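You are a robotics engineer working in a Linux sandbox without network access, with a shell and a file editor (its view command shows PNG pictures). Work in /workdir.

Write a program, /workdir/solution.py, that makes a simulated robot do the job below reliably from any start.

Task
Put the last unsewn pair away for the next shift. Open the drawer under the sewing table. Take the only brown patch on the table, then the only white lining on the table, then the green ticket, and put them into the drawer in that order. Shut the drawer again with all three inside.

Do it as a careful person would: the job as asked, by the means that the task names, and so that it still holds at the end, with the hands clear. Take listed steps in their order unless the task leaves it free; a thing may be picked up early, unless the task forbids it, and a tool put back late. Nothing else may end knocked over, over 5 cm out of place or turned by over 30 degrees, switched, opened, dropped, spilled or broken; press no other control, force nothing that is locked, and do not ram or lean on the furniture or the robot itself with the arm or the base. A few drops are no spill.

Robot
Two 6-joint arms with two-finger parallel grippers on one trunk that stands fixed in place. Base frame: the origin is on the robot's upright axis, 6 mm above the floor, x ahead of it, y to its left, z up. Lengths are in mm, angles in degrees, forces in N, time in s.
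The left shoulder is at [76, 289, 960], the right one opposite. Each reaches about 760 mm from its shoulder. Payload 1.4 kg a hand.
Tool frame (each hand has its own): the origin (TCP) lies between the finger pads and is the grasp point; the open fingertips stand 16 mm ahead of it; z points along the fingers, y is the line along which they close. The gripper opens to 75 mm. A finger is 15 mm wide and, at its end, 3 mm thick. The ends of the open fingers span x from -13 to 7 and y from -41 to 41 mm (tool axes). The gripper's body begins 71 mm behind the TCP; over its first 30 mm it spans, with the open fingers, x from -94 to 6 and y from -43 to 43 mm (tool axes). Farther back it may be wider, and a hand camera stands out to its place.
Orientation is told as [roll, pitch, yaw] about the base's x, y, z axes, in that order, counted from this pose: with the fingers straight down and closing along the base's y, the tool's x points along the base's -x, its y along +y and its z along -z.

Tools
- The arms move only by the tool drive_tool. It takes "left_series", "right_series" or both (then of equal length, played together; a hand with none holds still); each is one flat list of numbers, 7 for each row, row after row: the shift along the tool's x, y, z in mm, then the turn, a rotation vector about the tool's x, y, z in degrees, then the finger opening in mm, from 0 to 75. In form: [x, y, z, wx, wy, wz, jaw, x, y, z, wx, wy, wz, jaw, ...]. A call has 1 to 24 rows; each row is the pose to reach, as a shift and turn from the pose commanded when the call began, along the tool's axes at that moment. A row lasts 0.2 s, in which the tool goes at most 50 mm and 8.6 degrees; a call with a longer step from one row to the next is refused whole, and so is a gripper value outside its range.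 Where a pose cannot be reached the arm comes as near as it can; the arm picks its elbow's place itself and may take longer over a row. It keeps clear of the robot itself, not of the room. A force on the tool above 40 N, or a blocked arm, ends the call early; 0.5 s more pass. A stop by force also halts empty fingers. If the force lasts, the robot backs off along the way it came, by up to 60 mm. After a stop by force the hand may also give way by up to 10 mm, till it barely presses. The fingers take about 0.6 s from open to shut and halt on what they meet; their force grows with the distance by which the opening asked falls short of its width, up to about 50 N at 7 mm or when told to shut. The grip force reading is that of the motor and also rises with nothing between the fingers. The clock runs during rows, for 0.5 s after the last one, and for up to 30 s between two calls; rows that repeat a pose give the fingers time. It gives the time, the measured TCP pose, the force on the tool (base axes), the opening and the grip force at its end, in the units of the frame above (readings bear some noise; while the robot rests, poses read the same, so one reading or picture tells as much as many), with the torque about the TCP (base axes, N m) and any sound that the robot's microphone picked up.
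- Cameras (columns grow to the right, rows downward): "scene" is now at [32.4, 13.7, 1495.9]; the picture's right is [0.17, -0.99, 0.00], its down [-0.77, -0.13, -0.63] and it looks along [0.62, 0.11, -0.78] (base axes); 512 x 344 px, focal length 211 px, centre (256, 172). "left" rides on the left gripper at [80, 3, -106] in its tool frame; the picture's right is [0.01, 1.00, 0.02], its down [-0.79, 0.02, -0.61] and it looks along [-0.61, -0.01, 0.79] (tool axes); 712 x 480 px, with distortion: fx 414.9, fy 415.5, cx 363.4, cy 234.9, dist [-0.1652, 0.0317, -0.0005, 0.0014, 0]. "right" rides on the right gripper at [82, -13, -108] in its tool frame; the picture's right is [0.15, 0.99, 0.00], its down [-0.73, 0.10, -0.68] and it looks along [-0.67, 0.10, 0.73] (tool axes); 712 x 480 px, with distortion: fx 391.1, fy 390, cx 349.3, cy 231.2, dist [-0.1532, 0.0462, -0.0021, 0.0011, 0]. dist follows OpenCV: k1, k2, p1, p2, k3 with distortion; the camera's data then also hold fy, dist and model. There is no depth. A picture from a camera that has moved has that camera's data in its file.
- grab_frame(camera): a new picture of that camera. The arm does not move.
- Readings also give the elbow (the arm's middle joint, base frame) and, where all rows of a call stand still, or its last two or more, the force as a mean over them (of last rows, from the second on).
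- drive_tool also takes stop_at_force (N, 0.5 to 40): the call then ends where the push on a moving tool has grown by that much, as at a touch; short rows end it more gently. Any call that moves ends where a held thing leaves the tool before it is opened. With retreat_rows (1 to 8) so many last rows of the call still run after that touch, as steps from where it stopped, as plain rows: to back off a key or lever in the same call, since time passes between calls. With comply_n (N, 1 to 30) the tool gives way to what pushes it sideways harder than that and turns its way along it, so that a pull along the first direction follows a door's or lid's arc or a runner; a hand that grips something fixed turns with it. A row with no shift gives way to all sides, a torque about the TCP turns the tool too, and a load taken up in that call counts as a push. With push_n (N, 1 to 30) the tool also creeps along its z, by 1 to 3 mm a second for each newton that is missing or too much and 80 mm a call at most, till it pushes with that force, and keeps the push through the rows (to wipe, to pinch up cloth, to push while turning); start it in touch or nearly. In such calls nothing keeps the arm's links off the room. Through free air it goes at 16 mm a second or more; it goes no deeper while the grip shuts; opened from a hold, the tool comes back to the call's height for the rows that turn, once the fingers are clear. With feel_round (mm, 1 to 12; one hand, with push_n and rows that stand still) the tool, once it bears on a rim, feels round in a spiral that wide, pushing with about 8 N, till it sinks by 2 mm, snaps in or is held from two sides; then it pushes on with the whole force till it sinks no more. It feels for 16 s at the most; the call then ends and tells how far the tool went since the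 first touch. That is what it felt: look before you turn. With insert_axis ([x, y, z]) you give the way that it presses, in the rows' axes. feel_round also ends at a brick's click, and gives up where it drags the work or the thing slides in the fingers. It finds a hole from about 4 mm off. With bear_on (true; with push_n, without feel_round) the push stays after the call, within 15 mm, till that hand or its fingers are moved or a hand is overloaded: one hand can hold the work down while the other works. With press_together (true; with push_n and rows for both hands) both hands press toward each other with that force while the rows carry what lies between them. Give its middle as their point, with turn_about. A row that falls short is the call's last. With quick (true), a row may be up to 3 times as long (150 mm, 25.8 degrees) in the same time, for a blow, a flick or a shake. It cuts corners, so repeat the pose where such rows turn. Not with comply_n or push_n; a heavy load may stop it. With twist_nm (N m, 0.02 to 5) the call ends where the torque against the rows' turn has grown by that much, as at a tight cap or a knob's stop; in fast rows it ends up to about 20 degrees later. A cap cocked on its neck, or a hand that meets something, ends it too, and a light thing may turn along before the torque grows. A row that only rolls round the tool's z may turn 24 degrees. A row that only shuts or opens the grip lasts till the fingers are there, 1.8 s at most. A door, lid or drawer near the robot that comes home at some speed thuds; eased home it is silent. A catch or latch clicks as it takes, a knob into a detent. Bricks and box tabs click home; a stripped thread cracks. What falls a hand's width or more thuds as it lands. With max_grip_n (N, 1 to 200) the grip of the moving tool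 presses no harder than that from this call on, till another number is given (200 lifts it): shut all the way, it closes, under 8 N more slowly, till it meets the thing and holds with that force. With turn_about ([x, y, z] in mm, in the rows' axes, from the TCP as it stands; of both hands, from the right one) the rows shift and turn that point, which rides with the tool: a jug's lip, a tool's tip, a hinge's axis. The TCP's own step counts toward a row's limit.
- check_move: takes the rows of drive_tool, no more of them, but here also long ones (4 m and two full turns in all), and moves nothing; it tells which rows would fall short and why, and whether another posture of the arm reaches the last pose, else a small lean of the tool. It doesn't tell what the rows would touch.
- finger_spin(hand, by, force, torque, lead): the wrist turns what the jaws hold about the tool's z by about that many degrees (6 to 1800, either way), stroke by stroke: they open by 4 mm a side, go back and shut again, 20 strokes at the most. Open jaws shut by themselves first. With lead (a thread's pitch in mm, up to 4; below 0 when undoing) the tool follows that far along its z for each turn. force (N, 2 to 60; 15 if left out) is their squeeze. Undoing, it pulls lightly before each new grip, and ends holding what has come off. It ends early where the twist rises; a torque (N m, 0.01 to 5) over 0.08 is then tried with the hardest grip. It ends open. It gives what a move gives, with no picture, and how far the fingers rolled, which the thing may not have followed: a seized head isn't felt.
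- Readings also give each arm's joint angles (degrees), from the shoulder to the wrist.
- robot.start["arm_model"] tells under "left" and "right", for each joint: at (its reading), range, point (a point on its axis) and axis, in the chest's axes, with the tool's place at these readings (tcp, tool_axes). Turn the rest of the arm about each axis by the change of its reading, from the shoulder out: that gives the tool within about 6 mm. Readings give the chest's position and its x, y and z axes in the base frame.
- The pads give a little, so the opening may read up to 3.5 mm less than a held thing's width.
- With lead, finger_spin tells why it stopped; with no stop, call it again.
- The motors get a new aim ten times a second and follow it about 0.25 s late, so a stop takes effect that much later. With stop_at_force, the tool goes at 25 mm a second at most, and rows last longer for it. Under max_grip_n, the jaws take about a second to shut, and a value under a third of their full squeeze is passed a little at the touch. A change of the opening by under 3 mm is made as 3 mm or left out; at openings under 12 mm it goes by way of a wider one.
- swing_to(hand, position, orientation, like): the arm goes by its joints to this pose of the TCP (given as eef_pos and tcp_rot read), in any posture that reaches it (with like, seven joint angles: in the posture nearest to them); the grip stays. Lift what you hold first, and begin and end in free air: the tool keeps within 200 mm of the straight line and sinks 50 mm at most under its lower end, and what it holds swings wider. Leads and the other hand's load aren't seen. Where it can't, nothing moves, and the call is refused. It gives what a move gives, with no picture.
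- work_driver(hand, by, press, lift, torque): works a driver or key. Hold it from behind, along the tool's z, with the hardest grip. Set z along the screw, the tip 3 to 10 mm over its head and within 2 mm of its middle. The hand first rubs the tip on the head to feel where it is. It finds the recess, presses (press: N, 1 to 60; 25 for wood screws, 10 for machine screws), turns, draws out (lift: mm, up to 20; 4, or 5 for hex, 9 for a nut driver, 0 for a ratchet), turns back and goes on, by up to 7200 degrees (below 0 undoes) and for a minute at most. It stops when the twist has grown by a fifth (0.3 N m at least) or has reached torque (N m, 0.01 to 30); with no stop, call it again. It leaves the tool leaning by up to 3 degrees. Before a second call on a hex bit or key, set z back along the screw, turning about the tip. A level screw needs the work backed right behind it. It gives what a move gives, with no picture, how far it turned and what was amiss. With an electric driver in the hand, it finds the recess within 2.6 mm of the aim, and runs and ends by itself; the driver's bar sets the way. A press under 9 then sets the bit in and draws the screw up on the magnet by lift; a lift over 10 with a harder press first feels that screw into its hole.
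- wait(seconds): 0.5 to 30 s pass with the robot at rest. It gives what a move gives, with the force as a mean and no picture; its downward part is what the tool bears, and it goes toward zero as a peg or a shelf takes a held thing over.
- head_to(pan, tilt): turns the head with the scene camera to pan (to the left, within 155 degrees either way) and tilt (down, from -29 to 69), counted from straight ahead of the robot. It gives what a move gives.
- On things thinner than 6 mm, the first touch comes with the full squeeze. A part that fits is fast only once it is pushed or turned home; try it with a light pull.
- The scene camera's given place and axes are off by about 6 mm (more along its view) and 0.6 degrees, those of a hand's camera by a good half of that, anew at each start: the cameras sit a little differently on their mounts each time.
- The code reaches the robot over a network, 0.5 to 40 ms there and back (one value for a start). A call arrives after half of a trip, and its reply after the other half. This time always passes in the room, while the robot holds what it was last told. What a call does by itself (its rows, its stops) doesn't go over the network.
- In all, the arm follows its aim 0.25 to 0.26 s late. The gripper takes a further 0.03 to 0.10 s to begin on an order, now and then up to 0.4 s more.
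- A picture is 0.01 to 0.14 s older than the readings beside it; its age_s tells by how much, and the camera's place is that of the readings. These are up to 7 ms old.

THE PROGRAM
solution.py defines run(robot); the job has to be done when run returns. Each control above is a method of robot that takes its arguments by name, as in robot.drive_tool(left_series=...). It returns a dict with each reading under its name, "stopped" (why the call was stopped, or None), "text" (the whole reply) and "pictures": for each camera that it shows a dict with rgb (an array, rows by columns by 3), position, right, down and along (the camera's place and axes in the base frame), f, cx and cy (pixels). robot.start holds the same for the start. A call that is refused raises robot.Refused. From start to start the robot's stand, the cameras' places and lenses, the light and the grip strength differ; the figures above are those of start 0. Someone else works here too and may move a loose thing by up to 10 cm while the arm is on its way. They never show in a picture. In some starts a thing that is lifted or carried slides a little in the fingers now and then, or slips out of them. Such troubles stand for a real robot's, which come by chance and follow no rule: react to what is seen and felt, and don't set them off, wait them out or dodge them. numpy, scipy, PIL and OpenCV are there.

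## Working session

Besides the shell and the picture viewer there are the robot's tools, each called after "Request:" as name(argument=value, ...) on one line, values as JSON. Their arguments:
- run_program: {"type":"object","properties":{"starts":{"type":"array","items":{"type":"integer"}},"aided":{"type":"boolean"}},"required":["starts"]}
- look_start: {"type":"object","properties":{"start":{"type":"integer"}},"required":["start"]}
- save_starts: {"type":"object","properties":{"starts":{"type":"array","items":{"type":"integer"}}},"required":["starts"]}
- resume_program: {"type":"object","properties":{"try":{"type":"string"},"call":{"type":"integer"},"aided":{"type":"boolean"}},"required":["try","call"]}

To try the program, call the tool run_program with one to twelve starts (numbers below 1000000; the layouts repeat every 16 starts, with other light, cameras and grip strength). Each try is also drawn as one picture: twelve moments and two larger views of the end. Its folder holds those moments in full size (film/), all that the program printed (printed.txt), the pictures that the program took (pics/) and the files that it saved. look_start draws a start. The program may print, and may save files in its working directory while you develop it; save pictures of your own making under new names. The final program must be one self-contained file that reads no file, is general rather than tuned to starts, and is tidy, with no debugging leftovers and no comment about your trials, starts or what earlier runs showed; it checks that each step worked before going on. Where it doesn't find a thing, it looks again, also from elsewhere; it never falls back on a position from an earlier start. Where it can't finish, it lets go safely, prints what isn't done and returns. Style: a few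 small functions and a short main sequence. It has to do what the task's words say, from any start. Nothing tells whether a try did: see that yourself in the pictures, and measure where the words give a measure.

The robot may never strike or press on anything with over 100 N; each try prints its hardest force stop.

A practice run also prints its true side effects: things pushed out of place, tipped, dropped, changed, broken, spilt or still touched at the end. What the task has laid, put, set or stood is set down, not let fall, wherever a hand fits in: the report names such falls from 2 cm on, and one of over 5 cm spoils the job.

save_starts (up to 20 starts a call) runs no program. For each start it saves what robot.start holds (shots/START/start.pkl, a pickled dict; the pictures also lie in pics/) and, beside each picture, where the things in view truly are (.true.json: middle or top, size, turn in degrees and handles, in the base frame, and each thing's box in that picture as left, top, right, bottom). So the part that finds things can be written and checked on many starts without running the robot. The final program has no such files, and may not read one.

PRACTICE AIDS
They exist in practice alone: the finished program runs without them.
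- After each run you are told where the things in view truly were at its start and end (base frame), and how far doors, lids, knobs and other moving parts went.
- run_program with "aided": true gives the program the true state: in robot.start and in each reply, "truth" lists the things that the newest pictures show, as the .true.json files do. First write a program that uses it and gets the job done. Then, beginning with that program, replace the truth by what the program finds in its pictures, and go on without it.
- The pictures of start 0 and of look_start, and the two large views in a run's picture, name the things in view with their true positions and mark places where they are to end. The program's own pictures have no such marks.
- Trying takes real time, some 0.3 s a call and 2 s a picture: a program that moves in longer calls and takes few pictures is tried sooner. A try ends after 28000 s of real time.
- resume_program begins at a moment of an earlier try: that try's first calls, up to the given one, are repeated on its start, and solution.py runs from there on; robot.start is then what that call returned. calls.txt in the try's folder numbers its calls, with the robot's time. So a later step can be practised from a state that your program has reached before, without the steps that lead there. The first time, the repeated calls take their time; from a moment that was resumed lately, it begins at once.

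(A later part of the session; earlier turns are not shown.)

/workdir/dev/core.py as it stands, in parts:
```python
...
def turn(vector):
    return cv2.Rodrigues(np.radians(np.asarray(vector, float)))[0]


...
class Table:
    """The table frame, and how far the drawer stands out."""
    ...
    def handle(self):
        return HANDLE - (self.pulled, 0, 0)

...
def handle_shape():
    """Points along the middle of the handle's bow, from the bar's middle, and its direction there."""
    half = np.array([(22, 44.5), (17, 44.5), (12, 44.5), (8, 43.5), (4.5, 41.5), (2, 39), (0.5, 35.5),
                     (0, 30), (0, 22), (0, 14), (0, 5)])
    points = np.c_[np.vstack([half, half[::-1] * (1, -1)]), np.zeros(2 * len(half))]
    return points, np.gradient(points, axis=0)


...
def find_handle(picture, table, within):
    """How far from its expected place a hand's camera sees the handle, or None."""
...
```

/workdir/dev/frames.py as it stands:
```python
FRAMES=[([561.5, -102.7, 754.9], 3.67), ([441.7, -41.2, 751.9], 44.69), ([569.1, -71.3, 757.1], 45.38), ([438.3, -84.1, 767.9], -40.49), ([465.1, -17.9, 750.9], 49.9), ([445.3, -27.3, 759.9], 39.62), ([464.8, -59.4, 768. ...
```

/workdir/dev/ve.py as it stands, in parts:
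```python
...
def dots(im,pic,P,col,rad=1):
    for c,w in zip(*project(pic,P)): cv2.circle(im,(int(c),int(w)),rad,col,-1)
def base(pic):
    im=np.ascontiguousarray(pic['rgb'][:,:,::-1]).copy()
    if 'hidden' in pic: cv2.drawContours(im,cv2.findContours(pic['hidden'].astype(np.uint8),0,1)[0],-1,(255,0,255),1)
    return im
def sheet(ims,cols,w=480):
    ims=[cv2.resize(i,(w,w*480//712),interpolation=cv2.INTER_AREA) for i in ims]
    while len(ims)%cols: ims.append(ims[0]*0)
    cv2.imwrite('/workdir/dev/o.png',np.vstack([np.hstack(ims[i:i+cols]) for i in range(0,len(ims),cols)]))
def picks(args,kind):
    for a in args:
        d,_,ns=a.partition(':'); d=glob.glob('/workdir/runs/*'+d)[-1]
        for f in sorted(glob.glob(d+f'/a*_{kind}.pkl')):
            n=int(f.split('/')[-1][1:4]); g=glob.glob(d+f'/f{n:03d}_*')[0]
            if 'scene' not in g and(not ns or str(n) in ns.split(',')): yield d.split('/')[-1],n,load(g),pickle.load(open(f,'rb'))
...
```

```bash
cd /workdir && cat src/40_steps.py; cat dev/log.py; cat dev/mk.sh; cat dev/u.py
```

```text
# ---------------------------------------------------------------- the drawer

def survey(cell):
    """Find the table and its drawer, with both hands out of the way."""
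    for pan in (15, 45, -20, 80, -55):
        cell.robot.head_to(pan=pan, tilt=50)
        rough = find_table(cell.look(), 0.35)
        if rough is None:
            continue
        cell.table = rough
        for arm in cell.arms:
            cell.park(arm)
        x, y, _ = rough.base((100, 0, 0))
        cell.robot.head_to(pan=float(np.degrees(np.arctan2(y, x))), tilt=50)
        picture = cell.look()
        table = find_table(picture, 0.7)
        pulled = table and find_pull(picture, table)
        if pulled is not None:
            cell.table = table.with_drawer(pulled)
            return
    raise Trouble("the table and its drawer were not found")


def watch_drawer(cell):
    """A picture from the head; the drawer's place is taken from it."""
    picture = cell.look()
    pulled = find_pull(picture, cell.table)
    if pulled is not None:
        cell.table.pulled = pulled
    return picture


def plan_drawer(cell, goals):
    table = cell.table

    def stages(goal, first, last, lean, roll):
        end = table.with_drawer(goal)
        yield end, table.pose(end.handle(), last, lean, roll, 35), 30
        yield table, table.pose(table.handle(), first, lean, roll, 65), 34
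        for pulled, dip in np.linspace((table.pulled, first), (goal, last), 4):
            drawer = table.with_drawer(pulled)
            yield drawer.shifted((12, 0, 0)), table.pose(drawer.handle(), dip, lean, roll, -14), 24

    def cost(goal, first, last, lean, roll):
        steep = sum(0.3 * abs(dip - 42) if pulled < 80 else 0.1 * abs(dip - 55)
                    for pulled, dip in ((table.pulled, first), (goal, last)))
        return steep + 0.15 * abs(lean) + 0.4 * abs(goals[0] - goal)

    dips = (35, 42, 50, 60, 70, 80)
    return cell.choose("the drawer's handle", product(goals, dips, dips, range(-30, 31, 15), (90, -90)), stages, cost)


def grip_handle(cell, arm, stance):
    """Close the fingers on the handle's bar. Gives the table as this hand finds it, or None."""
    table, arm.jaw = cell.table, 34
    arm.travel(table, table.pose(table.handle(), *stance, 65))
    offset = find_handle(arm.look(), table, 40)
    if offset is None:
        return None
    table = table.shifted(offset)
    arm.reach(table.pose(table.handle(), *stance, 28))
    offset = find_handle(arm.look(), table, 12)
    table = table if offset is None else table.shifted(offset)
    arm.reach(table.pose(table.handle(), *stance, -14), 12)
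    arm.grip(0)
    return table


def move_drawer(cell, goals):
    """Take the drawer by its handle to one of the goals; a goal of 0 eases it home."""
    arm, (goal, first, last, lean, roll) = plan_drawer(cell, goals)
    cell.use(arm)
    table = grip_handle(cell, arm, (first, lean, roll))
    if table is None:
        return False
    arrived = False
    if 6 < arm.width() < 14:
        inward = table.axes[:, 0]
        end = table.pose(table.with_drawer(max(goal, 12)).handle(), last, lean, roll, -14)
        moving = arm.line(end, 12)
        for _ in range(6):
            left = (end[0] - arm.pose()[0]) @ inward
            if not moving or abs(left) < 5:
                break
            moving = arm.shift(inward * np.clip(left, -25, 25), 8)
        arrived = abs(left) < 25 and (goal > 0 or arm.touch(inward, 40)) and arm.width() > 6
        cell.table.pulled = goal + left
        arm.relax()
    arm.grip(30)
    arm.shift(-50 * arm.aim[1][:, 2], 15)
    return arrived


def open_drawer(cell):
    for _ in range(4):
        move_drawer(cell, (PULL, PULL - 15, PULL - 30))
        watch_drawer(cell)
        if cell.table.pulled > OPEN_ENOUGH:
            return
    raise Trouble("the drawer did not open")


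def shut_drawer(cell):
    for _ in range(4):
        home = move_drawer(cell, (0,))
        watch_drawer(cell)
        if home and cell.table.pulled < 7:
            return
    raise Trouble("the drawer did not shut")


# ---------------------------------------------------------------- the pieces

def plan_slide(cell, places):
    """An arm and a stance for shut fingertips at these places, with a good view of the front edge."""
    table = cell.table

    def stages(*stance):
        return ((table, table.pose(place, *stance), 0) for place in places)

    def cost(dip, lean, roll):
        axes = table.axes.T @ table.pose((0, 0, 0), dip, lean, roll)[1]
        askew = np.degrees(np.arctan2(abs(axes[0, 1]), abs(axes[1, 1])))
        camera_height = axes[2] @ (HAND[-1, :3] - TIP)
        return 0.2 * np.hypot(dip - 75, lean) + 0.15 * abs(askew - 35) + 0.3 * max(0, 85 - camera_height) + (roll < 0)

    stances = product(range(35, 106, 10), range(-45, 46, 15), (-65, -50, -35, -15, 15, 35, 50, 65))
    return cell.choose("the piece", stances, stages, cost)


def plan_take(cell, piece, spots, wanted):
    """An arm, a spot (v) on the edge and the stances to take a piece there and lay it down."""
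    table = cell.table.with_drawer(cell.table.pulled + 20)  # the hand may come near the drawer's front
    ends = (-70,) if piece == TICKET else (-115, -100, -85)

    def stages(v, dip, lean, roll, end, steep):
        down = np.array([end, -15, DRAWER_FLOOR + 22])
        yield table, table.pose((-55, v, 0), dip, lean, roll), 56
        yield table, table.pose((5, v, 0), dip, lean, roll), 56
        yield table, table.pose(down - (25, 0, -5), steep + 10, lean, roll), 36
        yield table, table.pose((end + 15, -15, 10), steep + 10, lean, roll), 36
        yield table, table.pose(down, steep, lean, roll), 36
        yield table, table.pose((-55, v, 30), dip, lean, roll), 56
        yield table, table.pose((-55, -15, 0), dip + 10, lean, roll), 0

    def cost(v, dip, lean, roll, end, steep):
        return 0.1 * abs(v - wanted) + 0.5 * dip + 0.2 * abs(lean) + 0.15 * (end - ends[0]) + 0.1 * steep

    options = product(spots, (12, 18, 24, 30), range(-30, 31, 15), (-90, 90), ends, (50, 60, 70))
    return cell.choose("the table's edge", options, stages, cost)


def locate(cell, piece, picture):
    """The middle of a piece on the top: in a head picture, else as the hands see it from nearby."""
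    outline = Plan(picture, cell.table).outline(piece)
    for height, v, arm in product((130, 60), (150, 0, -150), cell.arms):
        if outline is not None:
            break
        views = [cell.table.pose((110, v, height), dip, lean, 0) for dip in (80, 65, 50) for lean in (0, -25, 25)]
        views = [view for view in views if arm.chain.room(cell.table, view) > 25]
        if views:
            cell.use(arm)
            arm.jaw = 0
            arm.travel(cell.table, views[0])
            outline = Plan(arm.look(), cell.table).outline(piece)
    if outline is None:
        raise Trouble(f"the {piece} was not found")
    return middle(outline)


def press_on(cell, piece, place, spot):
    """Set shut fingertips on a piece's middle, following it if it is moved. Gives the arm, or None."""
    for _ in range(4):
        ends = (place, (SIZES[piece][0] / 2 - 15, spot))
        arm, stance = plan_slide(cell, [(*end, height) for end in ends for height in (0, 65)])
        cell.use(arm)
        table, arm.jaw = cell.table.shifted(UP * arm.level), 0
        arm.travel(table, table.pose((*place, 65), *stance))
        outline = Plan(arm.look(), table).outline(piece)
        if outline is None and piece != LINING:
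            return None
        seen = place if outline is None else middle(outline)
        if length(seen - place) < 30:
            break
        place = seen
    above = table.pose((*(place + seen) / 2, 32), *stance)
    arm.line(above, 12)
    arm.shift((above[0] - arm.pose()[0]) * (1, 1, 0) - 4 * UP)
    if not arm.touch(-UP, 75):
        arm.shift(UP * 100)
        return None
    arm.level = cell.table.local(arm.pose()[0])[2]
    return arm


def see_overhang(arm, table, piece):
    """The frame of the edge as a hand over the top sees it, and the fingertips and the piece in it."""
    picture = arm.look()
    v = table.local(arm.pose()[0])[1]
    table = find_edge(picture, table, 0, v, 125 if piece == LINING else 0) or table
    tips = table.local(arm.pose()[0])[:2]
    return table, tips, Plan(picture, table).outline(piece, tips)


def slide_to_edge(cell, piece, place, harder):
    """Slide a piece till it juts out over the drawer. Gives its middle there (v), or None."""
    spot = plan_take(cell, piece, range(-85, 101, 15), place[1])[1][0]
    arm = press_on(cell, piece, place, spot)
    if arm is None:
        return None
    table = cell.table.shifted(UP * arm.level)
    arm.shift(UP * (-14 - harder - table.local(arm.aim[0])[2]))
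    for _ in range(24):
        table, tips, outline = see_overhang(arm, table, piece)
        if outline is None or cv2.pointPolygonTest(np.float32(outline), tuple(tips), True) < -15:
            break
        aside = spot - tips[1] if abs(spot - tips[1]) > 12 else 0
        overhang = min(OVERHANG, np.ptp(outline[:, 0]) / 2 - 14) - (8 if aside else 0)
        outward = min(outline[:, 0].min() + overhang, tips[0] - 10)
        if not aside and -6 < outward < 3.5:
            break
        most = max(20, tips[0] - 110)
        step = (np.clip(-outward, -most, most), np.clip(aside, -45, 45) if outward < 12 else 0, 0)
        if not arm.shift(cell.table.axes @ step, 8):
            break
    arm.relax()
    arm.shift(cell.table.axes @ (3, 0, 40), 10)
    _, _, outline = see_overhang(arm, table, piece)
    return middle(outline)[1] if outline is not None and 10 < -outline[:, 0].min() < 34 else None


def take(arm, table, piece, v, stance):
    """Grip the part that juts out by its faces. Gives the table as this hand finds it, or None."""
    arm.jaw = 56
    arm.travel(table, table.pose((-55, v, 30), *stance))
    picture = arm.look()
    seen = find_edge(picture, table, 2, v, 125 if piece == LINING else 0)
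    if seen and piece != LINING:
        v = Plan(picture, seen).crossing(piece)
    if seen is None or v is None:
        return None
    table = table.shifted(UP * table.local(seen.base((0, v, 0)))[2])
    arm.reach(table.pose((-55, v, 0), *stance))
    arm.reach(table.pose((-22, v, 0), *stance), 12)
    if arm.touch(table.axes[:, 0], 60):  # the lower fingertip meets the top's front face
        camera = table.local(picture["position"])
        face = table.local(arm.pose()[0])[0] - arm.jaw / 2 * np.sin(np.radians(stance[0]))
        table = table.shifted((face, 0, face * camera[2] / camera[0]))
        arm.line(table.pose((-3, v, 5), *stance), 8)
        arm.grip(0)
        if arm.holds():
            return table
        arm.grip(56)
    arm.line(table.pose((-55, v, 0), *stance), 12)
    return None


def lay(arm, table, v, stance, end, steep):
    """Draw the held piece off the top and down onto the drawer's floor, and let go of it there."""
    dip, lean, roll = stance
    down = np.array([end, v, DRAWER_FLOOR + 22])
    way = [table.pose((-25, table.local(arm.aim[0])[1], 10), *stance),
           table.pose((-55, v, 2), dip + 10, lean, roll), table.pose(down, steep, lean, roll)]
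    for pose in way:
        if not arm.line(pose, 10) and not (arm.holds() and arm.line(pose, 10)):
            break
    else:
        arm.reach(way[-1])
        arm.grip(36)
        arm.line(table.pose(down - (25, 0, -5), steep + 10, lean, roll), 6)
    arm.line((table.base((end + 15, v, 10)), arm.aim[1]), 15)


def put_away(cell, piece):
    """Bring a piece from the top into the drawer, until the head camera sees it lie there."""
    for attempt in range(8):
        picture = watch_drawer(cell)
        if Plan(picture, cell.table, DRAWER_FLOOR + 8).in_drawer(piece):
            return
        if cell.table.pulled < OPEN_ENOUGH:
            open_drawer(cell)
            continue
        v = slide_to_edge(cell, piece, locate(cell, piece, picture), min(3 * attempt, 9))
        if v is None:
            continue
        arm, (_, *stance, end, steep) = plan_take(cell, piece, [v], v)
        cell.use(arm)
        table = take(arm, cell.table.shifted(UP * arm.level), piece, v, stance)
        if table:
            off_middle = table.local(arm.aim[0])[1] - v
            lay(arm, table, np.clip(-20, off_middle - 20, off_middle + 20), stance, end, steep)
    raise Trouble(f"the {piece} could not be brought into the drawer")


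def let_go(cell):
    """Open the working hand and take it away from the work."""
    arm = cell.busy
    if arm:
        arm.relax()
        arm.grip(30)
        arm.shift(-50 * arm.aim[1][:, 2], 15)
        cell.use(None)


def run(robot):
    cell = Cell(robot)
    steps = [("find the table", survey), ("open the drawer", open_drawer),
             *((f"put the {piece} in", partial(put_away, piece=piece)) for piece in (PATCH, LINING, TICKET)),
             ("shut the drawer", shut_drawer)]
    for done, (_, step) in enumerate(steps):
        try:
            step(cell)
        except (Trouble, robot.Refused) as reason:
            print(f"Stopped: {reason}. Not done: {', '.join(name for name, _ in steps[done:])}.")
            with suppress(Trouble, robot.Refused):
                let_go(cell)
            return
    print("The patch, the lining and the ticket lie in the shut drawer.")


# ======== dev overlay
import pickle, sys, time
np.set_printoptions(precision=1,suppress=True,linewidth=200)
LOG=open('log.txt','w',buffering=1)
def log(*a): print(*a,file=LOG)
SPY=[]; CELL=[]; EXTRA=True
class Spy:
    def __init__(s,r):
        s._r=r; s.start=r.start; s.Refused=r.Refused; s.truth={}; s.n=0; s._T=None; s._note(r.start); s.last=r.start; s.piece=None
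        s._frame()
    def _frame(s):
        d=s.truth.get('table drawer')
        if d and s._T is None:
            h=np.array(d['handles'][0])-np.array(d['axis'])*(d['now']+14.5)+(0,0,82)
            k=min(FRAMES,key=lambda f:length(np.array(f[0])-h))
            s._T=Table(k[0],turn([0,0,k[1]])); s._T.origin[2]=h[2] if abs(h[2]-k[0][2])>1.5 else k[0][2]
    @property
    def T(s): return s._T or (CELL and CELL[0].table) or Table((0,0,0),np.eye(3))
    def _note(s,rep):
        for t in rep.get('truth') or []: s.truth[t['name']]=t
    def __getattr__(s,name):
        f=getattr(s._r,name)
        def g(**k):
            try: rep=f(**k)
            except s.Refused as e: log('REFUSED',name,e); raise
            s.n+=1; s._note(rep); s._frame()
            fr=sys._getframe(1); st=[]
            while fr and fr.f_code.co_name not in('run','_run'):
                st.append(fr.f_code.co_name)
                if fr.f_code.co_name=='put_away': s.piece=fr.f_locals['piece']
                fr=fr.f_back
            st=[x for x in st if x not in('follow','<lambda>','<genexpr>','look','line','w','g','put_away')]
            tag='/'.join(st[:3][::-1])
            if name=='drive_tool':
                s.last=rep
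                h='left' if 'left_series' in k else 'right'
                R=Rotation.from_euler("xyz",rep[h+'_tcp_rot'],degrees=True).as_matrix()@FINGERS_DOWN
                e=Rotation.from_matrix(s.T.axes.T@R@FINGERS_AHEAD.T).as_euler('YZX',degrees=True)
                ex=[l for l in rep['text'].split('\n') if l and not l.startswith(('left_','right_','clock','chest','head')) and 'allow a turn' not in l]
                p=rep[h+'_eef_pos']+R@TIP; aim=sys._getframe(1).f_locals['part'][-1][0]
                log(f"{s.n} {rep['clock']} {tag} {h[0]}",s.T.local(p),'aim',np.round((aim-p)@s.T.axes).astype(int),np.round(e).astype(int),'F',np.round(np.array(rep[h+'_force'])@s.T.axes).astype(int),'w',rep[h+'_gripper_width'],round(rep[h+'_finger_force']),*(['!!']+ex if ex else []))
                if EXTRA and s._T and (st[:2] in(['grip','take'],['grip','lay']) or st[0]=='lay' and s.piece==TICKET and rep[h+'_gripper_width']>9): s.grab_frame(camera=h)
            elif name=='grab_frame':
                log(s.n,tag,'PIC',k['camera'])
                c=CELL[0]
                pickle.dump(dict(pictures=rep['pictures'],alltruth=s.truth,T=(s.T.origin,s.T.axes),tag=tag,piece=s.piece,last={k:v for k,v in s.last.items() if k.startswith(('left','right'))},table=(c.table.origin,c.table.axes,c.table.pulled) if c.table else None,stack=st),open(f"f{s.n:03d}_{k['camera']}.pkl",'wb'))
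                s.tell([t['name'] for t in rep.get('truth') or []],k['camera']=='scene')
            return rep
        return g
    def tell(s,names,every):
        for m in names:
            t=s.truth[m]
            if m=='table drawer' and every: log('    TRUE drawer',t['now'])
            if 'own_corners' in t and s.piece and (s.piece.split()[-1] in m or every and 'strip' not in m): log('    TRUE',m,s.T.local(t['centre']),'top %.0f'%(t['top_z']-s.T.origin[2]),t['lies_open'],*[np.round(s.T.local(c)).astype(int) for c in t['own_corners']])
def wrap(owner,name,say):
    f=getattr(owner,name) if owner else globals()[name]
    def w(*a,**k):
        r=f(*a,**k); log('      >',name,*say(r,*a)); return r
    if owner: setattr(owner,name,w)
    else: globals()[name]=w
def tdiff(t): return (SPY[0].T.local(t.origin),turn_vector(SPY[0].T.axes.T@t.axes)) if t else (None,)
def keep(kind,*a): pickle.dump(a,open(f'a{SPY[0].n:03d}_{kind}.pkl','wb')); return ''
wrap(None,'find_table',lambda r,*a:('%.2f'%find_table.score,*tdiff(r)))
wrap(None,'find_edge',lambda r,p,t,ax,v,*a:(keep('edge',vars(t),ax,v,*a),'%.2f %.0f %.1f'%find_edge.score,r and SPY[0].T.local(r.base((0,v,0)))))
wrap(None,'find_pull',lambda r,*a:(r,'%.2f'%find_pull.score[0],find_pull.score[1]))
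wrap(None,'find_handle',lambda r,p,t,w:(keep('handle',vars(t),w),'%.2f'%find_handle.score[0],find_handle.score[1]))
wrap(Plan,'outline',lambda r,s,p,*a:(p,*((r.min(0),r.max(0),'mid',middle(r)) if r is not None else ('NONE',)),*(('%.2f'%Plan.score[0],Plan.score[1]) if p==LINING else ())))
wrap(Plan,'crossing',lambda r,*a:(r,))
wrap(Plan,'in_drawer',lambda r,s,p:(p,r))
wrap(Cell,'choose',lambda r,s,what,*a:(what,r[0].side,np.array(r[1]),'room %.0f'%s.score))
_init=Cell.__init__
def _i(s,r): _init(s,r); CELL.append(s)
Cell.__init__=_i
_run=run
def run(robot):
    SPY.append(Spy(robot)); _run(SPY[0])
cd /workdir; cat src/*.py dev/frames.py > dev/core.py; cat dev/core.py dev/log.py > solution.py
import sys,pickle,glob,time; sys.path.insert(0,'/workdir/dev')
from core import *
np.set_printoptions(precision=1,suppress=True,linewidth=200)
def C(p): return np.column_stack([p['right'],p['down'],p['along']])
def toolpose(start,cam,pic):
    s=pickle.load(open(f'/workdir/shots/{start}/start.pkl','rb')); p0=s['pictures'][cam]
    R0=Rotation.from_euler("xyz",s[cam+'_tcp_rot'],degrees=True).as_matrix()@FINGERS_DOWN
    D=C(pic)@C(p0).T
    return pic['position']+D@(np.array(s[cam+'_eef_pos'])-p0['position']),D@R0
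```

```bash
cd /workdir && ls runs/ && ls runs/009_start0 | head -80 && cat dev/ve.py && cat dev/m.py
```

```text
002_start1
003_start6
004_start6
006_start6
007_start6
007_start7
008_start7
009_start0
009_start3
009_start6
009_start8
a002_edge.pkl
a006_edge.pkl
a009_handle.pkl
a012_handle.pkl
a041_edge.pkl
a043_edge.pkl
a045_edge.pkl
a047_edge.pkl
a050_edge.pkl
a053_edge.pkl
a097_edge.pkl
a100_edge.pkl
a118_edge.pkl
a121_edge.pkl
a139_edge.pkl
a142_edge.pkl
a160_edge.pkl
a163_edge.pkl
calls.txt
f002_scene.pkl
f006_scene.pkl
f009_right.pkl
f012_right.pkl
f024_scene.pkl
f025_scene.pkl
f028_right.pkl
f041_right.pkl
f043_right.pkl
f045_right.pkl
f047_right.pkl
f050_right.pkl
f053_right.pkl
f068_right.pkl
f075_right.pkl
f080_scene.pkl
f081_scene.pkl
f082_scene.pkl
f085_right.pkl
f097_right.pkl
f100_right.pkl
f103_scene.pkl
f106_right.pkl
f118_right.pkl
f121_right.pkl
f124_scene.pkl
f127_right.pkl
f139_right.pkl
f142_right.pkl
f145_scene.pkl
f148_right.pkl
f160_right.pkl
f163_right.pkl
f166_scene.pkl
film
film.png
log.txt
pics
printed.txt
solution.py
# view edge detections: ve.py out-cols run[:n,n..] ...
from u import *
import core
def load(f):
    r=pickle.load(open(f,'rb')); cam=f.split('_')[-1][:-4]
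    if cam=='scene': return r,r['pictures'][cam],None
    a=Arm.__new__(Arm); a.side=cam; a.reading=r['last']
    class R:
        def grab_frame(s,camera): return r
    a.robot=R(); return r,a.look(),a
def dots(im,pic,P,col,rad=1):
    for c,w in zip(*project(pic,P)): cv2.circle(im,(int(c),int(w)),rad,col,-1)
def base(pic):
    im=np.ascontiguousarray(pic['rgb'][:,:,::-1]).copy()
    if 'hidden' in pic: cv2.drawContours(im,cv2.findContours(pic['hidden'].astype(np.uint8),0,1)[0],-1,(255,0,255),1)
    return im
def sheet(ims,cols,w=480):
    ims=[cv2.resize(i,(w,w*480//712),interpolation=cv2.INTER_AREA) for i in ims]
    while len(ims)%cols: ims.append(ims[0]*0)
    cv2.imwrite('/workdir/dev/o.png',np.vstack([np.hstack(ims[i:i+cols]) for i in range(0,len(ims),cols)]))
def picks(args,kind):
    for a in args:
        d,_,ns=a.partition(':'); d=glob.glob('/workdir/runs/*'+d)[-1]
        for f in sorted(glob.glob(d+f'/a*_{kind}.pkl')):
            n=int(f.split('/')[-1][1:4]); g=glob.glob(d+f'/f{n:03d}_*')[0]
            if 'scene' not in g and(not ns or str(n) in ns.split(',')): yield d.split('/')[-1],n,load(g),pickle.load(open(f,'rb'))
if __name__=='__main__':
    ims=[]
    for d,n,(r,pic,arm),(t,ax,v,*rest) in picks(sys.argv[2:],'edge'):
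        t=Table(**t); e=find_edge(pic,t,ax,v,*rest); im=base(pic); vs=np.arange(v-270,v+271,6)
        dots(im,pic,t.base(grid([0],vs)),(255,0,0))
        if e: dots(im,pic,e.base(grid([0],vs)),(0,0,255),2); dots(im,pic,e.base(grid([0],vs,[-40])),(0,200,255))
        cv2.putText(im,f'{d[4:]} {n} '+'%.2f %.0f %.1f'%find_edge.score,(4,24),0,.8,(0,160,0),2); ims.append(im)
    sheet(ims,int(sys.argv[1]))
import sys,cv2,numpy as np,glob,os
# usage: m.py out cols width files...
out,cols,w=sys.argv[1],int(sys.argv[2]),int(sys.argv[3]); ims=[]
for f in sys.argv[4:]:
    im=cv2.imread(f); im=cv2.resize(im,(w,int(w*480/712)),interpolation=cv2.INTER_AREA if im.shape[1]>w else cv2.INTER_CUBIC)
    p=f.split('/'); cv2.putText(im,(p[1].split('_')[-1]+' ' if len(p)>2 else '')+os.path.basename(f)[:-4],(4,16),0,0.5,(0,255,255),1); ims.append(im)
while len(ims)%cols: ims.append(ims[0]*0)
cv2.imwrite(out,np.vstack([np.hstack(ims[i:i+cols]) for i in range(0,len(ims),cols)]))
```

```bash
cd /workdir && cut -c1-170 runs/009_start3/log.txt | grep -v -e touch/shift -e ' PIC ' | sed -n 20,200p
```

```text
14 26.1 grip_handle/reach/shift l [-22.5 -31.6 -85.1] aim [ 3 -7 -2] [ 42 -29  89] F [-6  3  7] w 33.8 0
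15 27.3 move_drawer/grip_handle/grip l [-17.5 -32.7 -81.1] aim [-2 -6 -6] [ 41 -29  89] F [-4  2  6] w 9.2 60
16 31.2 open_drawer/move_drawer l [-186.4  -32.   -91. ] aim [-26  -1   3] [ 75 -29  91] F [ 8 -1 -8] w 9.7 60
17 32.5 open_drawer/move_drawer/shift l [-214.7  -32.1  -91.4] aim [-23  -1   4] [ 76 -29  91] F [  7  -1 -10] w 9.7 60
18 33.5 open_drawer/move_drawer/relax l [-212.6  -31.1  -92. ] aim [-2 -1  1] [ 75 -29  90] F [-1 -1  0] w 9.7 59
19 34.6 open_drawer/move_drawer/grip l [-213.7  -31.1  -92.2] aim [-1 -1  1] [ 75 -29  91] F [ 1  0 -2] w 29.6 0
20 35.9 open_drawer/move_drawer/shift l [-224.7   -7.   -51.5] aim [-1  0  2] [ 76 -29  90] F [ 2 -1 -3] w 29.6 0
21 40.2 use/park/travel l [-381.3  368.9  231.6] aim [-2  0  5] [ 70  20 -35] F [ 0  0 -3] w 29.6 0
22 42.1 use/park/travel l [-542.4  333.   352.1] aim [-2 -2  1] [ 91  31 -91] F [ 1 -3 -6] w 29.6 0
    TRUE drawer 210.9
      > find_pull 211.0 0.55 [-225.5    0.   -82. ]
    TRUE drawer 210.9
    TRUE brown patch [  70.4 -119.9    0.1] top 0 1.0 [ 28 -43   0] [   2 -176    0] [ 113 -197    0] [138 -64   0]
    TRUE white lining [ 75.5 169.8   0.1] top 0 1.0 [ 24 238   0] [ 19 107   0] [132 108   0] [133 233   0]
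    TRUE green bundle ticket [129.2  31.5   0.1] top 0 1.0 [125  67   0] [92 27  0] [133  -4   0] [166  36   0]
      > find_pull 211.0 0.56 [-225.5    0.   -82. ]
      > in_drawer brown patch False
      > outline brown patch [  -6. -208.] [146. -40.] mid [  70. -124.]
      > choose the table's edge right [ -25   18    0  -90 -100   70] room 30
      > choose the piece right [75  0 35] room 30
25 47.9 slide_to_edge/press_on/travel r [  48.9 -203.5  352.1] aim [ 0 -1  1] [ 67  23 -42] F [ 0 -2 -3] w 0.0 46
26 51.7 slide_to_edge/press_on/travel r [  70.5 -108.4   62.2] aim [ 1 -2 -5] [75  1 34] F [0 0 2] w 0.0 46
    TRUE brown patch [  70.4 -119.9    0.1] top 0 1.0 [ 28 -43   0] [   2 -176    0] [ 113 -197    0] [138 -64   0]
      > outline brown patch [  -2. -224.] [142. -48.] mid [  70. -136.]
28 52.9 slide_to_edge/press_on r [  71.2 -113.    28.2] aim [ 0 -3 -4] [75  1 35] F [-1  1  1] w 0.0 46
29 53.6 slide_to_edge/press_on/shift r [  71.6 -115.8   23.4] aim [ 0 -3 -3] [75  0 35] F [-1  1  2] w 0.0 46
36 58.7 slide_to_edge/shift r [  79.5 -107.2   -1.8] aim [ -7 -12 -14] [73  2 35] F [-1 -1  8] w 0.0 46
    TRUE brown patch [  76.8 -110.5    0.1] top 0 1.0 [ 38 -32   0] [   7 -164    0] [ 116 -189    0] [147 -57   0]
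      > find_edge  0.29 4 -1.5 [   5.6 -107.6   -1.8]
      > outline brown patch [   2. -210.] [138. -42.] mid [  70. -126.]
38 60.4 slide_to_edge/shift r [  74.7 -103.5   -1.8] aim [-17 -16 -14] [72  3 36] F [3 2 5] w 0.0 46
    TRUE brown patch [  74.2 -107.4    0.1] top 0 1.0 [ 34 -30   0] [   5 -162    0] [ 115 -186    0] [144 -53   0]
      > find_edge  0.28 -3 -0.2 [   2.6 -105.7   -1.8]
      > outline brown patch [   0. -206.] [136. -40.] mid [  68. -123.]
40 62.0 slide_to_edge/shift r [  64.2 -100.    -1.9] aim [-18 -19 -14] [72  3 37] F [3 2 5] w 0.0 46
    TRUE brown patch [  64.6 -103.8    0.1] top 0 1.0 [ 20 -27   0] [  -2 -161    0] [ 108 -180    0] [132 -47   0]
      > find_edge  0.26 0 -0.8 [   2.4 -102.2   -1.8]
      > outline brown patch [  -8. -202.] [124. -36.] mid [  58. -119.]
42 64.4 slide_to_edge/shift r [ 53.1 -61.8  -1.6] aim [-11 -12 -14] [73  3 36] F [-1 -5  6] w 0.0 46
    TRUE brown patch [ 51.3 -65.2   0.1] top 0 1.0 [11 12  0] [ -18 -120   -1] [  93 -143    0] [121 -11   0]
      > find_edge  0.31 2 -0.2 [  2.6 -64.2  -1.8]
      > outline brown patch [ -22. -166.] [114.   2.] mid [ 46. -82.]
44 66.8 slide_to_edge/shift r [ 58.5 -19.   -1.5] aim [ -7 -10 -14] [74  2 35] F [-2 -7  5] w 0.0 46
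    TRUE brown patch [ 56.1 -23.    0.1] top 0 1.0 [20 58  0] [-16 -73   0] [  92 -102    0] [129  27   0]
      > find_edge  0.30 3 0.2 [  3.4 -21.9  -1.8]
      > outline brown patch [ -20. -124.] [122.  46.] mid [ 51. -39.]
46 68.6 slide_to_edge/relax r [ 58.9 -18.2  -0.8] aim [ 0 -1 -1] [74  3 35] F [-1 -3  1] w 0.0 46
47 70.1 slide_to_edge/shift r [ 59.3 -22.5  30.4] aim [2 3 8] [74  2 35] F [-1  0 -3] w 0.0 46
    TRUE brown patch [ 56.  -24.4   0.1] top 0 1.0 [19 56  0] [-16 -75   0] [  92 -104    0] [127  26   0]
      > find_edge  0.30 3 1.0 [  6.6 -25.   -1.8]
      > outline brown patch [ -22. -128.] [122.  44.] mid [ 50. -42.]
      > choose the table's edge right [ -42.   18.    0.  -90. -115.   70.] room 24
49 75.3 take/travel r [-31.6 -43.3  84.1] aim [0 0 0] [ 28  -7 -70] F [ 3 -9  2] w 56.1 0
50 76.8 take/travel r [-54.  -30.7  30.5] aim [ 0  2 -2] [ 18   0 -90] F [ 1 -2  3] w 56.1 0
    TRUE brown patch [ 56.  -24.4   0.1] top 0 1.0 [19 56  0] [-16 -75   0] [  92 -104    0] [127  26   0]
      > find_edge  0.34 -2 -3.8 [  1.3 -28.3  -3.8]
      > crossing -60.0
52 78.6 take/reach r [-53.4 -43.8   1.6] aim [ 0 -3 -4] [ 18   0 -90] F [0 1 1] w 56.1 0
53 79.3 take/reach/shift r [-54.2 -46.3  -2.8] aim [ 0 -3 -4] [ 18   0 -90] F [0 0 1] w 56.1 0
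54 80.5 take/reach r [-23.  -47.6  -7.1] aim [2 1 5] [ 18   0 -90] F [-2 -1  0] w 56.1 0
55 81.2 take/reach/shift r [-20.2 -47.   -4.1] aim [2 2 6] [ 18   0 -91] F [-2  3 -3] w 56.1 0
64 88.3 take r [  5.3 -47.5  -0.3] aim [ 1  1 -1] [ 19   0 -90] F [ 2 -3  2] w 56.1 0
65 89.7 take/grip r [  5.8 -46.1   0.6] aim [ 0  0 -2] [ 18   0 -90] F [0 0 0] w 1.7 56
    TRUE brown patch [ 56.  -24.4   1.1] top 8 1.0 [19 56  0] [-15 -75   4] [  92 -104    0] [128  27   0]
67 90.9 lay r [-14.9 -45.6   8. ] aim [-1 -1 -4] [ 18   0 -90] F [ 3 -4  2] w 1.7 55
68 92.6 lay r [-44.5  -6.2   0.2] aim [-2  0 -4] [ 27   0 -90] F [0 0 0] w 1.7 56
69 95.3 lay r [-106.6   -7.8  -92.9] aim [0 1 1] [ 69   0 -90] F [-1  8 -3] w 1.7 56
70 96.0 lay/reach r [-106.    -8.1  -93.5] aim [0 1 1] [ 69   0 -90] F [-1  3 -1] w 1.7 56
71 97.2 lay/grip r [-106.2   -8.   -93.4] aim [0 1 1] [ 69   0 -90] F [-1  3 -1] w 35.7 0
    TRUE brown patch [ -56.3   17.8 -102.9] top -92 1.0 [ -96   96 -101] [-127  -36  -94] [ -18  -61 -108] [  14   70 -108]
73 98.7 lay r [-132.6   -8.   -91.7] aim [1 1 5] [ 80   0 -90] F [ 0  7 -4] w 35.7 0
74 100.7 lay r [-92.3 -10.6  -3.5] aim [1 4 7] [ 80  -1 -90] F [ 0  1 -2] w 35.7 0
75 104.9 use/park/travel r [  86.9 -245.8  353.9] aim [-1 -1 -1] [ 63  17 -30] F [ 0  1 -1] w 35.7 0
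76 108.6 use/park/travel r [ 111.9 -526.9  354.1] aim [ 0  0 -1] [ 61 -12  21] F [ 4 -1  6] w 35.7 0
    TRUE drawer 210.9
    TRUE brown patch [ -56.3   17.8 -102.9] top -92 1.0 [ -96   96 -101] [-127  -36  -95] [ -18  -61 -108] [  14   70 -108]
    TRUE white lining [ 75.6 171.2   0.1] top 0 1.0 [ 25 240   0] [ 17 108   0] [132 108   0] [133 233   0]
    TRUE green bundle ticket [141.   56.1   0.1] top 0 1.0 [145  92   0] [103  61   0] [138  22   0] [178  52   0]
      > find_pull 211.0 0.58 [-225.5    0.   -82. ]
      > in_drawer brown patch True
    TRUE drawer 210.9
    TRUE brown patch [ -56.3   17.8 -102.9] top -92 1.0 [ -96   96 -101] [-127  -36  -95] [ -18  -61 -108] [  14   70 -108]
    TRUE white lining [ 75.6 171.2   0.1] top 0 1.0 [ 25 240   0] [ 17 108   0] [132 108   0] [133 233   0]
    TRUE green bundle ticket [141.   56.1   0.1] top 0 1.0 [145  92   0] [103  61   0] [138  22   0] [178  52   0]
      > find_pull 211.0 0.53 [-225.5    0.   -82. ]
      > in_drawer white lining True
    TRUE drawer 210.9
    TRUE brown patch [ -56.3   17.8 -102.9] top -92 1.0 [ -96   96 -101] [-127  -36  -95] [ -18  -61 -108] [  14   70 -108]
    TRUE white lining [ 75.6 171.2   0.1] top 0 1.0 [ 25 240   0] [ 17 108   0] [132 108   0] [133 233   0]
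    TRUE green bundle ticket [141.   56.1   0.1] top 0 1.0 [145  92   0] [103  61   0] [138  22   0] [178  52   0]
      > find_pull 211.0 0.54 [-225.5    0.   -82. ]
      > in_drawer green ticket False
      > outline green ticket [110.  24.] [174.  86.] mid [142.  55.]
      > choose the table's edge left [ 50  24   0 -90 -70  50] room 30
      > choose the piece right [75 15 35] room 30
80 113.5 slide_to_edge/press_on/travel r [ 284.3 -137.4  267.1] aim [ 3  1 -5] [62 12 33] F [-2 -3 -1] w 0.0 46
81 115.8 slide_to_edge/press_on/travel r [143.6  71.6  70.5] aim [-1 -2 -7] [75 16 35] F [-1 -2  2] w 0.0 46
    TRUE green bundle ticket [141.   56.1   0.1] top 0 1.0 [145  92   0] [103  61   0] [138  22   0] [178  52   0]
      > outline green ticket [106.  10.] [176.  76.] mid [141.  43.]
83 117.0 slide_to_edge/press_on r [142.3  66.1  38.8] aim [ 0 -3 -9] [75 16 35] F [ 0 -1  2] w 0.0 46
84 117.7 slide_to_edge/press_on/shift r [141.2  63.4  33. ] aim [ 1 -3 -7] [75 16 35] F [0 2 1] w 0.0 46
93 124.5 slide_to_edge/shift r [145.9  70.   -3.3] aim [ -3  -9 -14] [74 17 35] F [0 0 2] w 0.0 46
    TRUE green bundle ticket [144.4  62.9   0.1] top 0 1.0 [150  98   0] [107  68   0] [139  27   0] [182  57   0]
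      > find_edge  0.01 38 -8.2 None
      > outline green ticket [114.  16.] [164.  82.] mid [139.  49.]
95 126.3 slide_to_edge/shift r [119.4  75.1  -3.8] aim [-12 -15 -14] [73 18 36] F [4 4 2] w 0.0 46
    TRUE green bundle ticket [119.9  67.    0.1] top 0 1.0 [126 101   0] [83 72  0] [114  32   0] [157  61   0]
      > find_edge  0.05 5 -1.0 None
      > outline green ticket [88. 22.] [138.  88.] mid [113.  55.]
97 127.8 slide_to_edge/shift r [98.3 74.3 -3.6] aim [-11 -14 -14] [73 18 36] F [3 5 1] w 0.0 46
    TRUE green bundle ticket [98.5 65.9  0.1] top 0 1.0 [104 101   0] [61 72  0] [93 31  0] [136  60   0]
      > find_edge  0.15 5 -0.5 [ 5.9 74.  -3.3]
      > outline green ticket [62. 20.] [96. 76.] mid [79. 48.]
99 129.2 slide_to_edge/shift r [77.5 73.5 -4. ] aim [-10 -13 -13] [73 18 36] F [1 0 3] w 0.0 46
    TRUE green bundle ticket [77.9 65.4  0.1] top 0 1.0 [ 84 100   0] [41 72  0] [72 30  0] [115  59   0]
      > find_edge  0.24 0 -1.2 [ 5.9 72.6 -3.3]
      > outline green ticket [40. 18.] [90. 76.] mid [65. 47.]
101 131.1 slide_to_edge/shift r [57.1 73.6 -3.7] aim [-10 -14 -14] [73 18 36] F [2 3 2] w 0.0 46
    TRUE green bundle ticket [57.4 66.3  0.1] top 0 1.0 [ 64 101   0] [20 71  0] [51 31  0] [95 60  0]
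      > find_edge  0.35 0 -0.2 [ 5.9 71.8 -3.3]
      > outline green ticket [20. 18.] [70. 76.] mid [45. 47.]
103 133.0 slide_to_edge/shift r [37.  74.9 -4. ] aim [-10 -15 -13] [73 18 36] F [2 3 2] w 0.0 46
    TRUE green bundle ticket [36.9 67.2  0.1] top 0 1.0 [ 43 103   0] [ 0 74  0] [31 32  0] [75 61  0]
      > find_edge  0.43 -2 -1.0 [ 3.8 73.6 -3.3]
      > outline green ticket [ 2. 22.] [52. 80.] mid [27. 51.]
105 134.7 slide_to_edge/shift r [24.6 75.4 -3.9] aim [-10 -15 -13] [73 18 36] F [3 3 1] w 0.0 46
    TRUE green bundle ticket [24.2 68.2  0.1] top 0 1.0 [ 31 103   0] [-12  74   0] [19 33  0] [62 62  0]
      > find_edge  0.44 0 -0.2 [ 3.8 74.2 -3.3]
      > outline green ticket [-10.  24.] [38. 84.] mid [14. 54.]
107 136.3 slide_to_edge/relax r [25.7 75.9 -3.5] aim [-1 -1  0] [73 18 37] F [-1 -3 -1] w 0.0 46
108 137.8 slide_to_edge/shift r [25.6 71.7 27.5] aim [2 4 9] [74 17 36] F [ 1  2 -2] w 0.0 46
    TRUE green bundle ticket [24.  65.3  0.1] top 0 1.0 [ 29 101   0] [-13  70   0] [20 30  0] [61 60  0]
      > find_edge  0.52 2 0.8 [ 6.  70.5 -3.3]
      > outline green ticket [-12.  18.] [42. 84.] mid [15. 51.]
      > choose the table's edge right [ 51.  18.  15. -90. -70.  70.] room 30
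110 142.9 take/travel r [-23.9  65.2  18.6] aim [ 1  1 -2] [ 33  12 -62] F [ 1 -4  2] w 55.9 0
111 144.4 take/travel r [-54.3  64.6  29.5] aim [ 0  0 -3] [ 18  15 -90] F [ 0 -3  2] w 55.9 0
    TRUE green bundle ticket [24.  65.3  0.1] top 0 1.0 [ 29 101   0] [-13  70   0] [20 30  0] [61 60  0]
      > find_edge  0.42 -5 -3.8 [ 0.9 64.7 -8.3]
      > crossing 52.0
113 146.1 take/reach r [-54.6  63.9  -5.5] aim [ 0  2 -3] [ 18  15 -90] F [ 2 -5  3] w 55.9 0
114 146.8 take/reach/shift r [-55.1  66.5  -7.9] aim [ 1  1 -3] [ 18  15 -90] F [ 1 -5  3] w 55.9 0
115 147.9 take/reach r [-22.8  62.8 -13.9] aim [2 3 6] [ 18  15 -91] F [-2  4 -2] w 55.9 0
116 148.7 take/reach/shift r [-20.6  65.1  -7.3] aim [1 3 4] [ 18  15 -91] F [-2  4 -4] w 55.9 0
125 156.1 take r [  5.1  63.4 -10.8] aim [-1  2  4] [ 19  15 -91] F [ 1 -2 -1] w 55.9 0
126 157.4 take/grip r [ 4.  62.6 -3.9] aim [ 0  3 -3] [ 17  14 -90] F [1 0 0] w 1.5 60
    TRUE green bundle ticket [19.  65.   0.1] top 5 1.0 [ 24 101   0] [-17  71   5] [14 31  0] [56 60  0]
128 158.6 lay r [-16.4  62.2  -3.8] aim [-1  3  2] [ 18  15 -91] F [ 1 -2  0] w 1.5 60
129 160.7 lay r [-45.3  -7.3 -11.2] aim [-2  2  2] [ 27  15 -91] F [-1  6  0] w 1.5 60
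130 163.0 lay r [-61.9  -6.4 -92.6] aim [-1  1 -5] [ 69  15 -90] F [0 0 2] w 1.1 60
131 163.7 lay/reach r [-61.9  -6.4 -92.7] aim [-1  1 -5] [ 69  15 -90] F [-1 -2  1] w 1.1 61
132 164.5 lay/reach/shift r [-61.7  -6.5 -97.6] aim [-2  2 -5] [ 69  15 -90] F [ 0 -4  4] w 1.1 60
133 165.6 lay/grip r [-62.4  -4.5 -97.4] aim [-1  0 -5] [ 70  15 -90] F [ 0 -1  2] w 36.1 0
    TRUE green bundle ticket [ -32.    -6.1 -103.9] top -94 1.0 [ -11   22 -105] [-61  14 -94] [ -53  -35 -105] [  -3  -28 -107]
135 167.2 lay r [-87.9  -7.5 -96.4] aim [0 2 4] [ 80  15 -91] F [ 1  2 -3] w 36.1 0
    TRUE green bundle ticket [ -47.5  -14.1 -101.9] top -92 1.0 [ -24   12 -106] [-73   9 -92] [ -71  -41 -100] [ -19  -38 -106]
137 169.1 lay r [-49.3  -9.3  -7.7] aim [2 4 6] [ 80  14 -90] F [-1 -2 -1] w 36.1 0
    TRUE green bundle ticket [ -46.1  -14.2 -102.9] top -92 1.0 [ -24   12 -106] [-73   9 -92] [ -70  -41 -100] [ -19  -38 -106]
139 173.4 use/park/travel r [ 119.9 -310.2  353. ] aim [-1  0  0] [ 60  10 -17] F [ 0  1 -2] w 36.1 0
140 176.7 use/park/travel r [ 112.5 -525.8  354.7] aim [ 0 -2 -1] [ 61 -12  21] F [3 0 4] w 36.1 0
    TRUE drawer 210.9
    TRUE brown patch [ -63.8   12.7 -102.9] top -93 1.0 [ -99   93 -100] [-136  -37  -98] [ -28  -67 -107] [   9   63 -108]
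    TRUE white lining [ 75.6 171.2   0.1] top 0 1.0 [ 25 240   0] [ 17 108   0] [132 108   0] [133 233   0]
    TRUE green bundle ticket [ -46.1  -14.2 -102.9] top -92 1.0 [ -24   12 -106] [-73   9 -92] [ -70  -41 -100] [ -19  -38 -106]
      > find_pull 211.0 0.55 [-225.5    0.   -82. ]
      > in_drawer green ticket True
      > choose the drawer's handle left [  0  80  42 -30  90] room 28
142 181.3 move_drawer/grip_handle/travel l [-235.3  231.    71. ] aim [ 0 -4 -3] [ 67 -10  35] F [-1  0  2] w 33.6 0
143 183.4 move_drawer/grip_handle/travel l [-230.8   46.9  -33.9] aim [-4 -2 -1] [ 80 -29  90] F [-2  0  3] w 33.6 0
    TRUE green bundle ticket [ -46.1  -14.2 -102.9] top -92 1.0 [ -24   12 -106] [-73   9 -92] [ -70  -41 -100] [ -19  -38 -106]
      > find_handle  0.26 [ 20.3  27.8 -14.5   0.8   1.    4.2]
145 188.6 use/park/travel l [-389.9  358.7  226.3] aim [-3  2  4] [ 71  16 -30] F [2 2 0] w 33.6 0
146 190.7 use/park/travel l [-542.7  333.2  348.9] aim [-2 -2  4] [ 90  31 -91] F [ 2 -2 -5] w 33.6 0
    TRUE drawer 210.9
    TRUE brown patch [ -63.8   12.7 -102.9] top -93 1.0 [ -99   93 -100] [-136  -37  -98] [ -28  -67 -107] [   9   63 -108]
    TRUE white lining [ 75.6 171.2   0.1] top 0 1.0 [ 25 240   0] [ 17 108   0] [132 108   0] [133 233   0]
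    TRUE green bundle ticket [ -46.1  -14.2 -102.9] top -92 1.0 [ -24   12 -106] [-73   9 -92] [ -70  -41 -100] [ -19  -38 -106]
      > find_pull 211.0 0.54 [-225.5    0.   -82. ]
      > choose the drawer's handle left [  0  80  42 -30  90] room 28
148 195.3 move_drawer/grip_handle/travel l [-236.2  229.7   70.4] aim [ 1 -3 -3] [ 67 -10  35] F [0 1 2] w 33.6 0
149 197.4 move_drawer/grip_handle/travel l [-231.5   49.7  -33.3] aim [-3 -5 -1] [ 79 -29  89] F [-3  0  3] w 33.6 0
```

```bash
cd /workdir && cut -c1-150 runs/009_start3/log.txt | grep -v -e touch/shift -e ' PIC ' -e TRUE | sed -n '1,16p;140,200p'; ls dev
```

```text
      > find_edge  0.57 2 -0.5 [ 0.5 19.2 -7.9]
      > find_edge  0.57 0 0.0 [ 0.5 19.2 -7.9]
      > find_table 0.54 [ -0.1 -17.8  -7.9] [ 0.  0. -1.]
3 6.9 survey/park/travel l [-526.5  332.2  349.6] aim [-2 -1  4] [ 89  31 -88] F [1 3 4] w 75.0 0
4 10.7 survey/park/travel r [ 107.9 -533.   353.8] aim [2 0 0] [ 61 -13  22] F [1 1 2] w 75.0 0
      > find_edge  0.89 11 0.2 [ 1.2  2.7 -7.9]
      > find_edge  0.89 0 0.0 [ 1.2  2.7 -7.9]
      > find_table 0.83 [ 1.1 13.7 -7.9] [0.  0.  0.2]
      > find_pull 32.0 0.91 [-46.5  -2.  -82. ]
      > choose the drawer's handle left [215  42  80 -30  90] room 28
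7 18.8 move_drawer/grip_handle/travel l [-97.7 266.4  36.9] aim [ 0 -3 -7] [43 -4 47] F [ 0 -1  2] w 33.8 0
8 20.7 move_drawer/grip_handle/travel l [-85.8  48.6 -49.3] aim [-2 -3 -3] [ 42 -29  89] F [-1 -1  2] w 33.8 0
      > find_handle  0.51 [ 19.  -37.5  13.1   1.2  -2.7  -0.2]
10 22.7 move_drawer/grip_handle/reach l [-43.6  -9.8 -56.3] aim [-1  0 -4] [ 42 -30  90] F [-3  1  3] w 33.8 0
11 23.4 grip_handle/reach/shift l [-46.5  -9.9 -63. ] aim [ 1  0 -2] [ 42 -30  90] F [-1  0  2] w 33.8 0
      > find_handle  0.59 [-5.1 -1.5  1.  -3.7 -8.4 -2.9]
142 181.3 move_drawer/grip_handle/travel l [-235.3  231.    71. ] aim [ 0 -4 -3] [ 67 -10  35] F [-1  0  2] w 33.6 0
143 183.4 move_drawer/grip_handle/travel l [-230.8   46.9  -33.9] aim [-4 -2 -1] [ 80 -29  90] F [-2  0  3] w 33.6 0
      > find_handle  0.26 [ 20.3  27.8 -14.5   0.8   1.    4.2]
145 188.6 use/park/travel l [-389.9  358.7  226.3] aim [-3  2  4] [ 71  16 -30] F [2 2 0] w 33.6 0
146 190.7 use/park/travel l [-542.7  333.2  348.9] aim [-2 -2  4] [ 90  31 -91] F [ 2 -2 -5] w 33.6 0
      > find_pull 211.0 0.54 [-225.5    0.   -82. ]
      > choose the drawer's handle left [  0  80  42 -30  90] room 28
148 195.3 move_drawer/grip_handle/travel l [-236.2  229.7   70.4] aim [ 1 -3 -3] [ 67 -10  35] F [0 1 2] w 33.6 0
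149 197.4 move_drawer/grip_handle/travel l [-231.5   49.7  -33.3] aim [-3 -5 -1] [ 79 -29  89] F [-3  0  3] w 33.6 0
      > find_handle  0.27 [ 25.   12.2 -21.4   4.2   2.2   7.7]
151 202.5 use/park/travel l [-391.   359.5  225.7] aim [-1  1  5] [ 71  16 -30] F [ 0 -1 -3] w 33.6 0
152 204.6 use/park/travel l [-544.   332.6  349.9] aim [-1 -1  3] [ 91  32 -91] F [ 1  1 -3] w 33.6 0
      > find_pull 211.0 0.55 [-225.5    0.   -82. ]
      > choose the drawer's handle left [  0  80  42 -30  90] room 28
154 209.3 move_drawer/grip_handle/travel l [-233.6  230.1   72.8] aim [-2 -3 -5] [ 67 -10  35] F [1 2 2] w 33.6 0
155 211.4 move_drawer/grip_handle/travel l [-231.2   47.5  -30.6] aim [-3 -2 -4] [ 79 -30  89] F [2 2 0] w 33.6 0
      > find_handle  0.47 [  8.6 -27.1   9.2  -4.9   0.1  -5.1]
157 213.4 move_drawer/grip_handle/reach l [-218.5    0.3  -52.9] aim [-1 -1 -4] [ 80 -30  90] F [-3  1  3] w 33.6 0
158 214.1 grip_handle/reach/shift l [-217.6   -0.4  -56.4] aim [-4  0 -4] [ 79 -30  90] F [1 1 1] w 33.6 0
      > find_handle  0.57 [-0.2 -1.9 -0.3 -5.1 -1.2 -2.4]
160 216.0 move_drawer/grip_handle/reach l [-219.9  -23.4  -91.2] aim [ 6  0 -2] [ 81 -30  90] F [-3  1  4] w 33.6 0
161 216.8 grip_handle/reach/shift l [-222.1  -22.9  -93.9] aim [14  0 -1] [ 82 -30  90] F [-5  1  5] w 33.4 0
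162 217.9 move_drawer/grip_handle/grip l [-214.5  -22.8  -93. ] aim [ 7  0 -2] [ 81 -30  90] F [-3  1  3] w 9.7 60
163 221.8 shut_drawer/move_drawer l [-11.4 -23.4 -82.2] aim [ 4  1 -7] [ 42 -31  89] F [-9  2 10] w 9.2 60
169 226.4 shut_drawer/move_drawer/relax l [  5.8 -23.9 -81.9] aim [ 0  0 -2] [ 44 -33  89] F [-2  1  2] w 9.0 60
170 227.5 shut_drawer/move_drawer/grip l [  2.7 -24.  -85.3] aim [3 0 2] [ 45 -33  89] F [-3  1  2] w 30.0 0
171 228.9 shut_drawer/move_drawer/shift l [-24.4   2.1 -60.2] aim [0 1 6] [ 45 -33  89] F [ 3 -1 -4] w 30.0 0
172 233.1 use/park/travel l [-301.9  410.8  226.7] aim [-1  0  9] [ 59  22 -16] F [-1  0 -2] w 30.0 0
173 235.4 use/park/travel l [-542.7  333.9  350.4] aim [-2 -3  3] [ 91  32 -91] F [0 2 1] w 30.0 0
      > find_pull 0.0 0.72 [-14.5   0.  -82. ]
core.py
e1.py
e2.py
e3.py
e4.py
fake.py
feas.py
frames.py
lib.py
log.py
m.py
m_left0.png
m_left1.png
m_right0.png
m_right1.png
m_scene0.png
m_scene1.png
mk.sh
mont.py
o.png
plan.py
t.py
t2.py
t3.py
tf.py
tr.py
tr2.py
u.py
ve.py
```

```bash
cd /workdir && cat > dev/vh.py <<'E'
# view handle detections
from ve import *
ims=[]
for d,n,(r,pic,arm),(t,w) in picks(sys.argv[2:],'handle'):
    t=Table(**t); o=find_handle(pic,t,w); im=base(pic); x=find_handle.score[1]
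    dots(im,pic,t.base(t.handle()+handle_shape()[0]),(255,0,0),2)
    dots(im,pic,t.base(t.handle()+x[:3]+handle_shape()[0]@turn(x[3:]).T),(0,0,255),2)
    cv2.putText(im,f'{d[4:]} {n} %.2f '%find_handle.score[0]+str(np.round(x[:3])),(4,24),0,.8,(0,255,255),2); ims.append(im)
sheet(ims,int(sys.argv[1]),400)
E
cd dev && python3 vh.py 4 009_start3 009_start0 009_start6 009_start8
```

```text
(no output)
```

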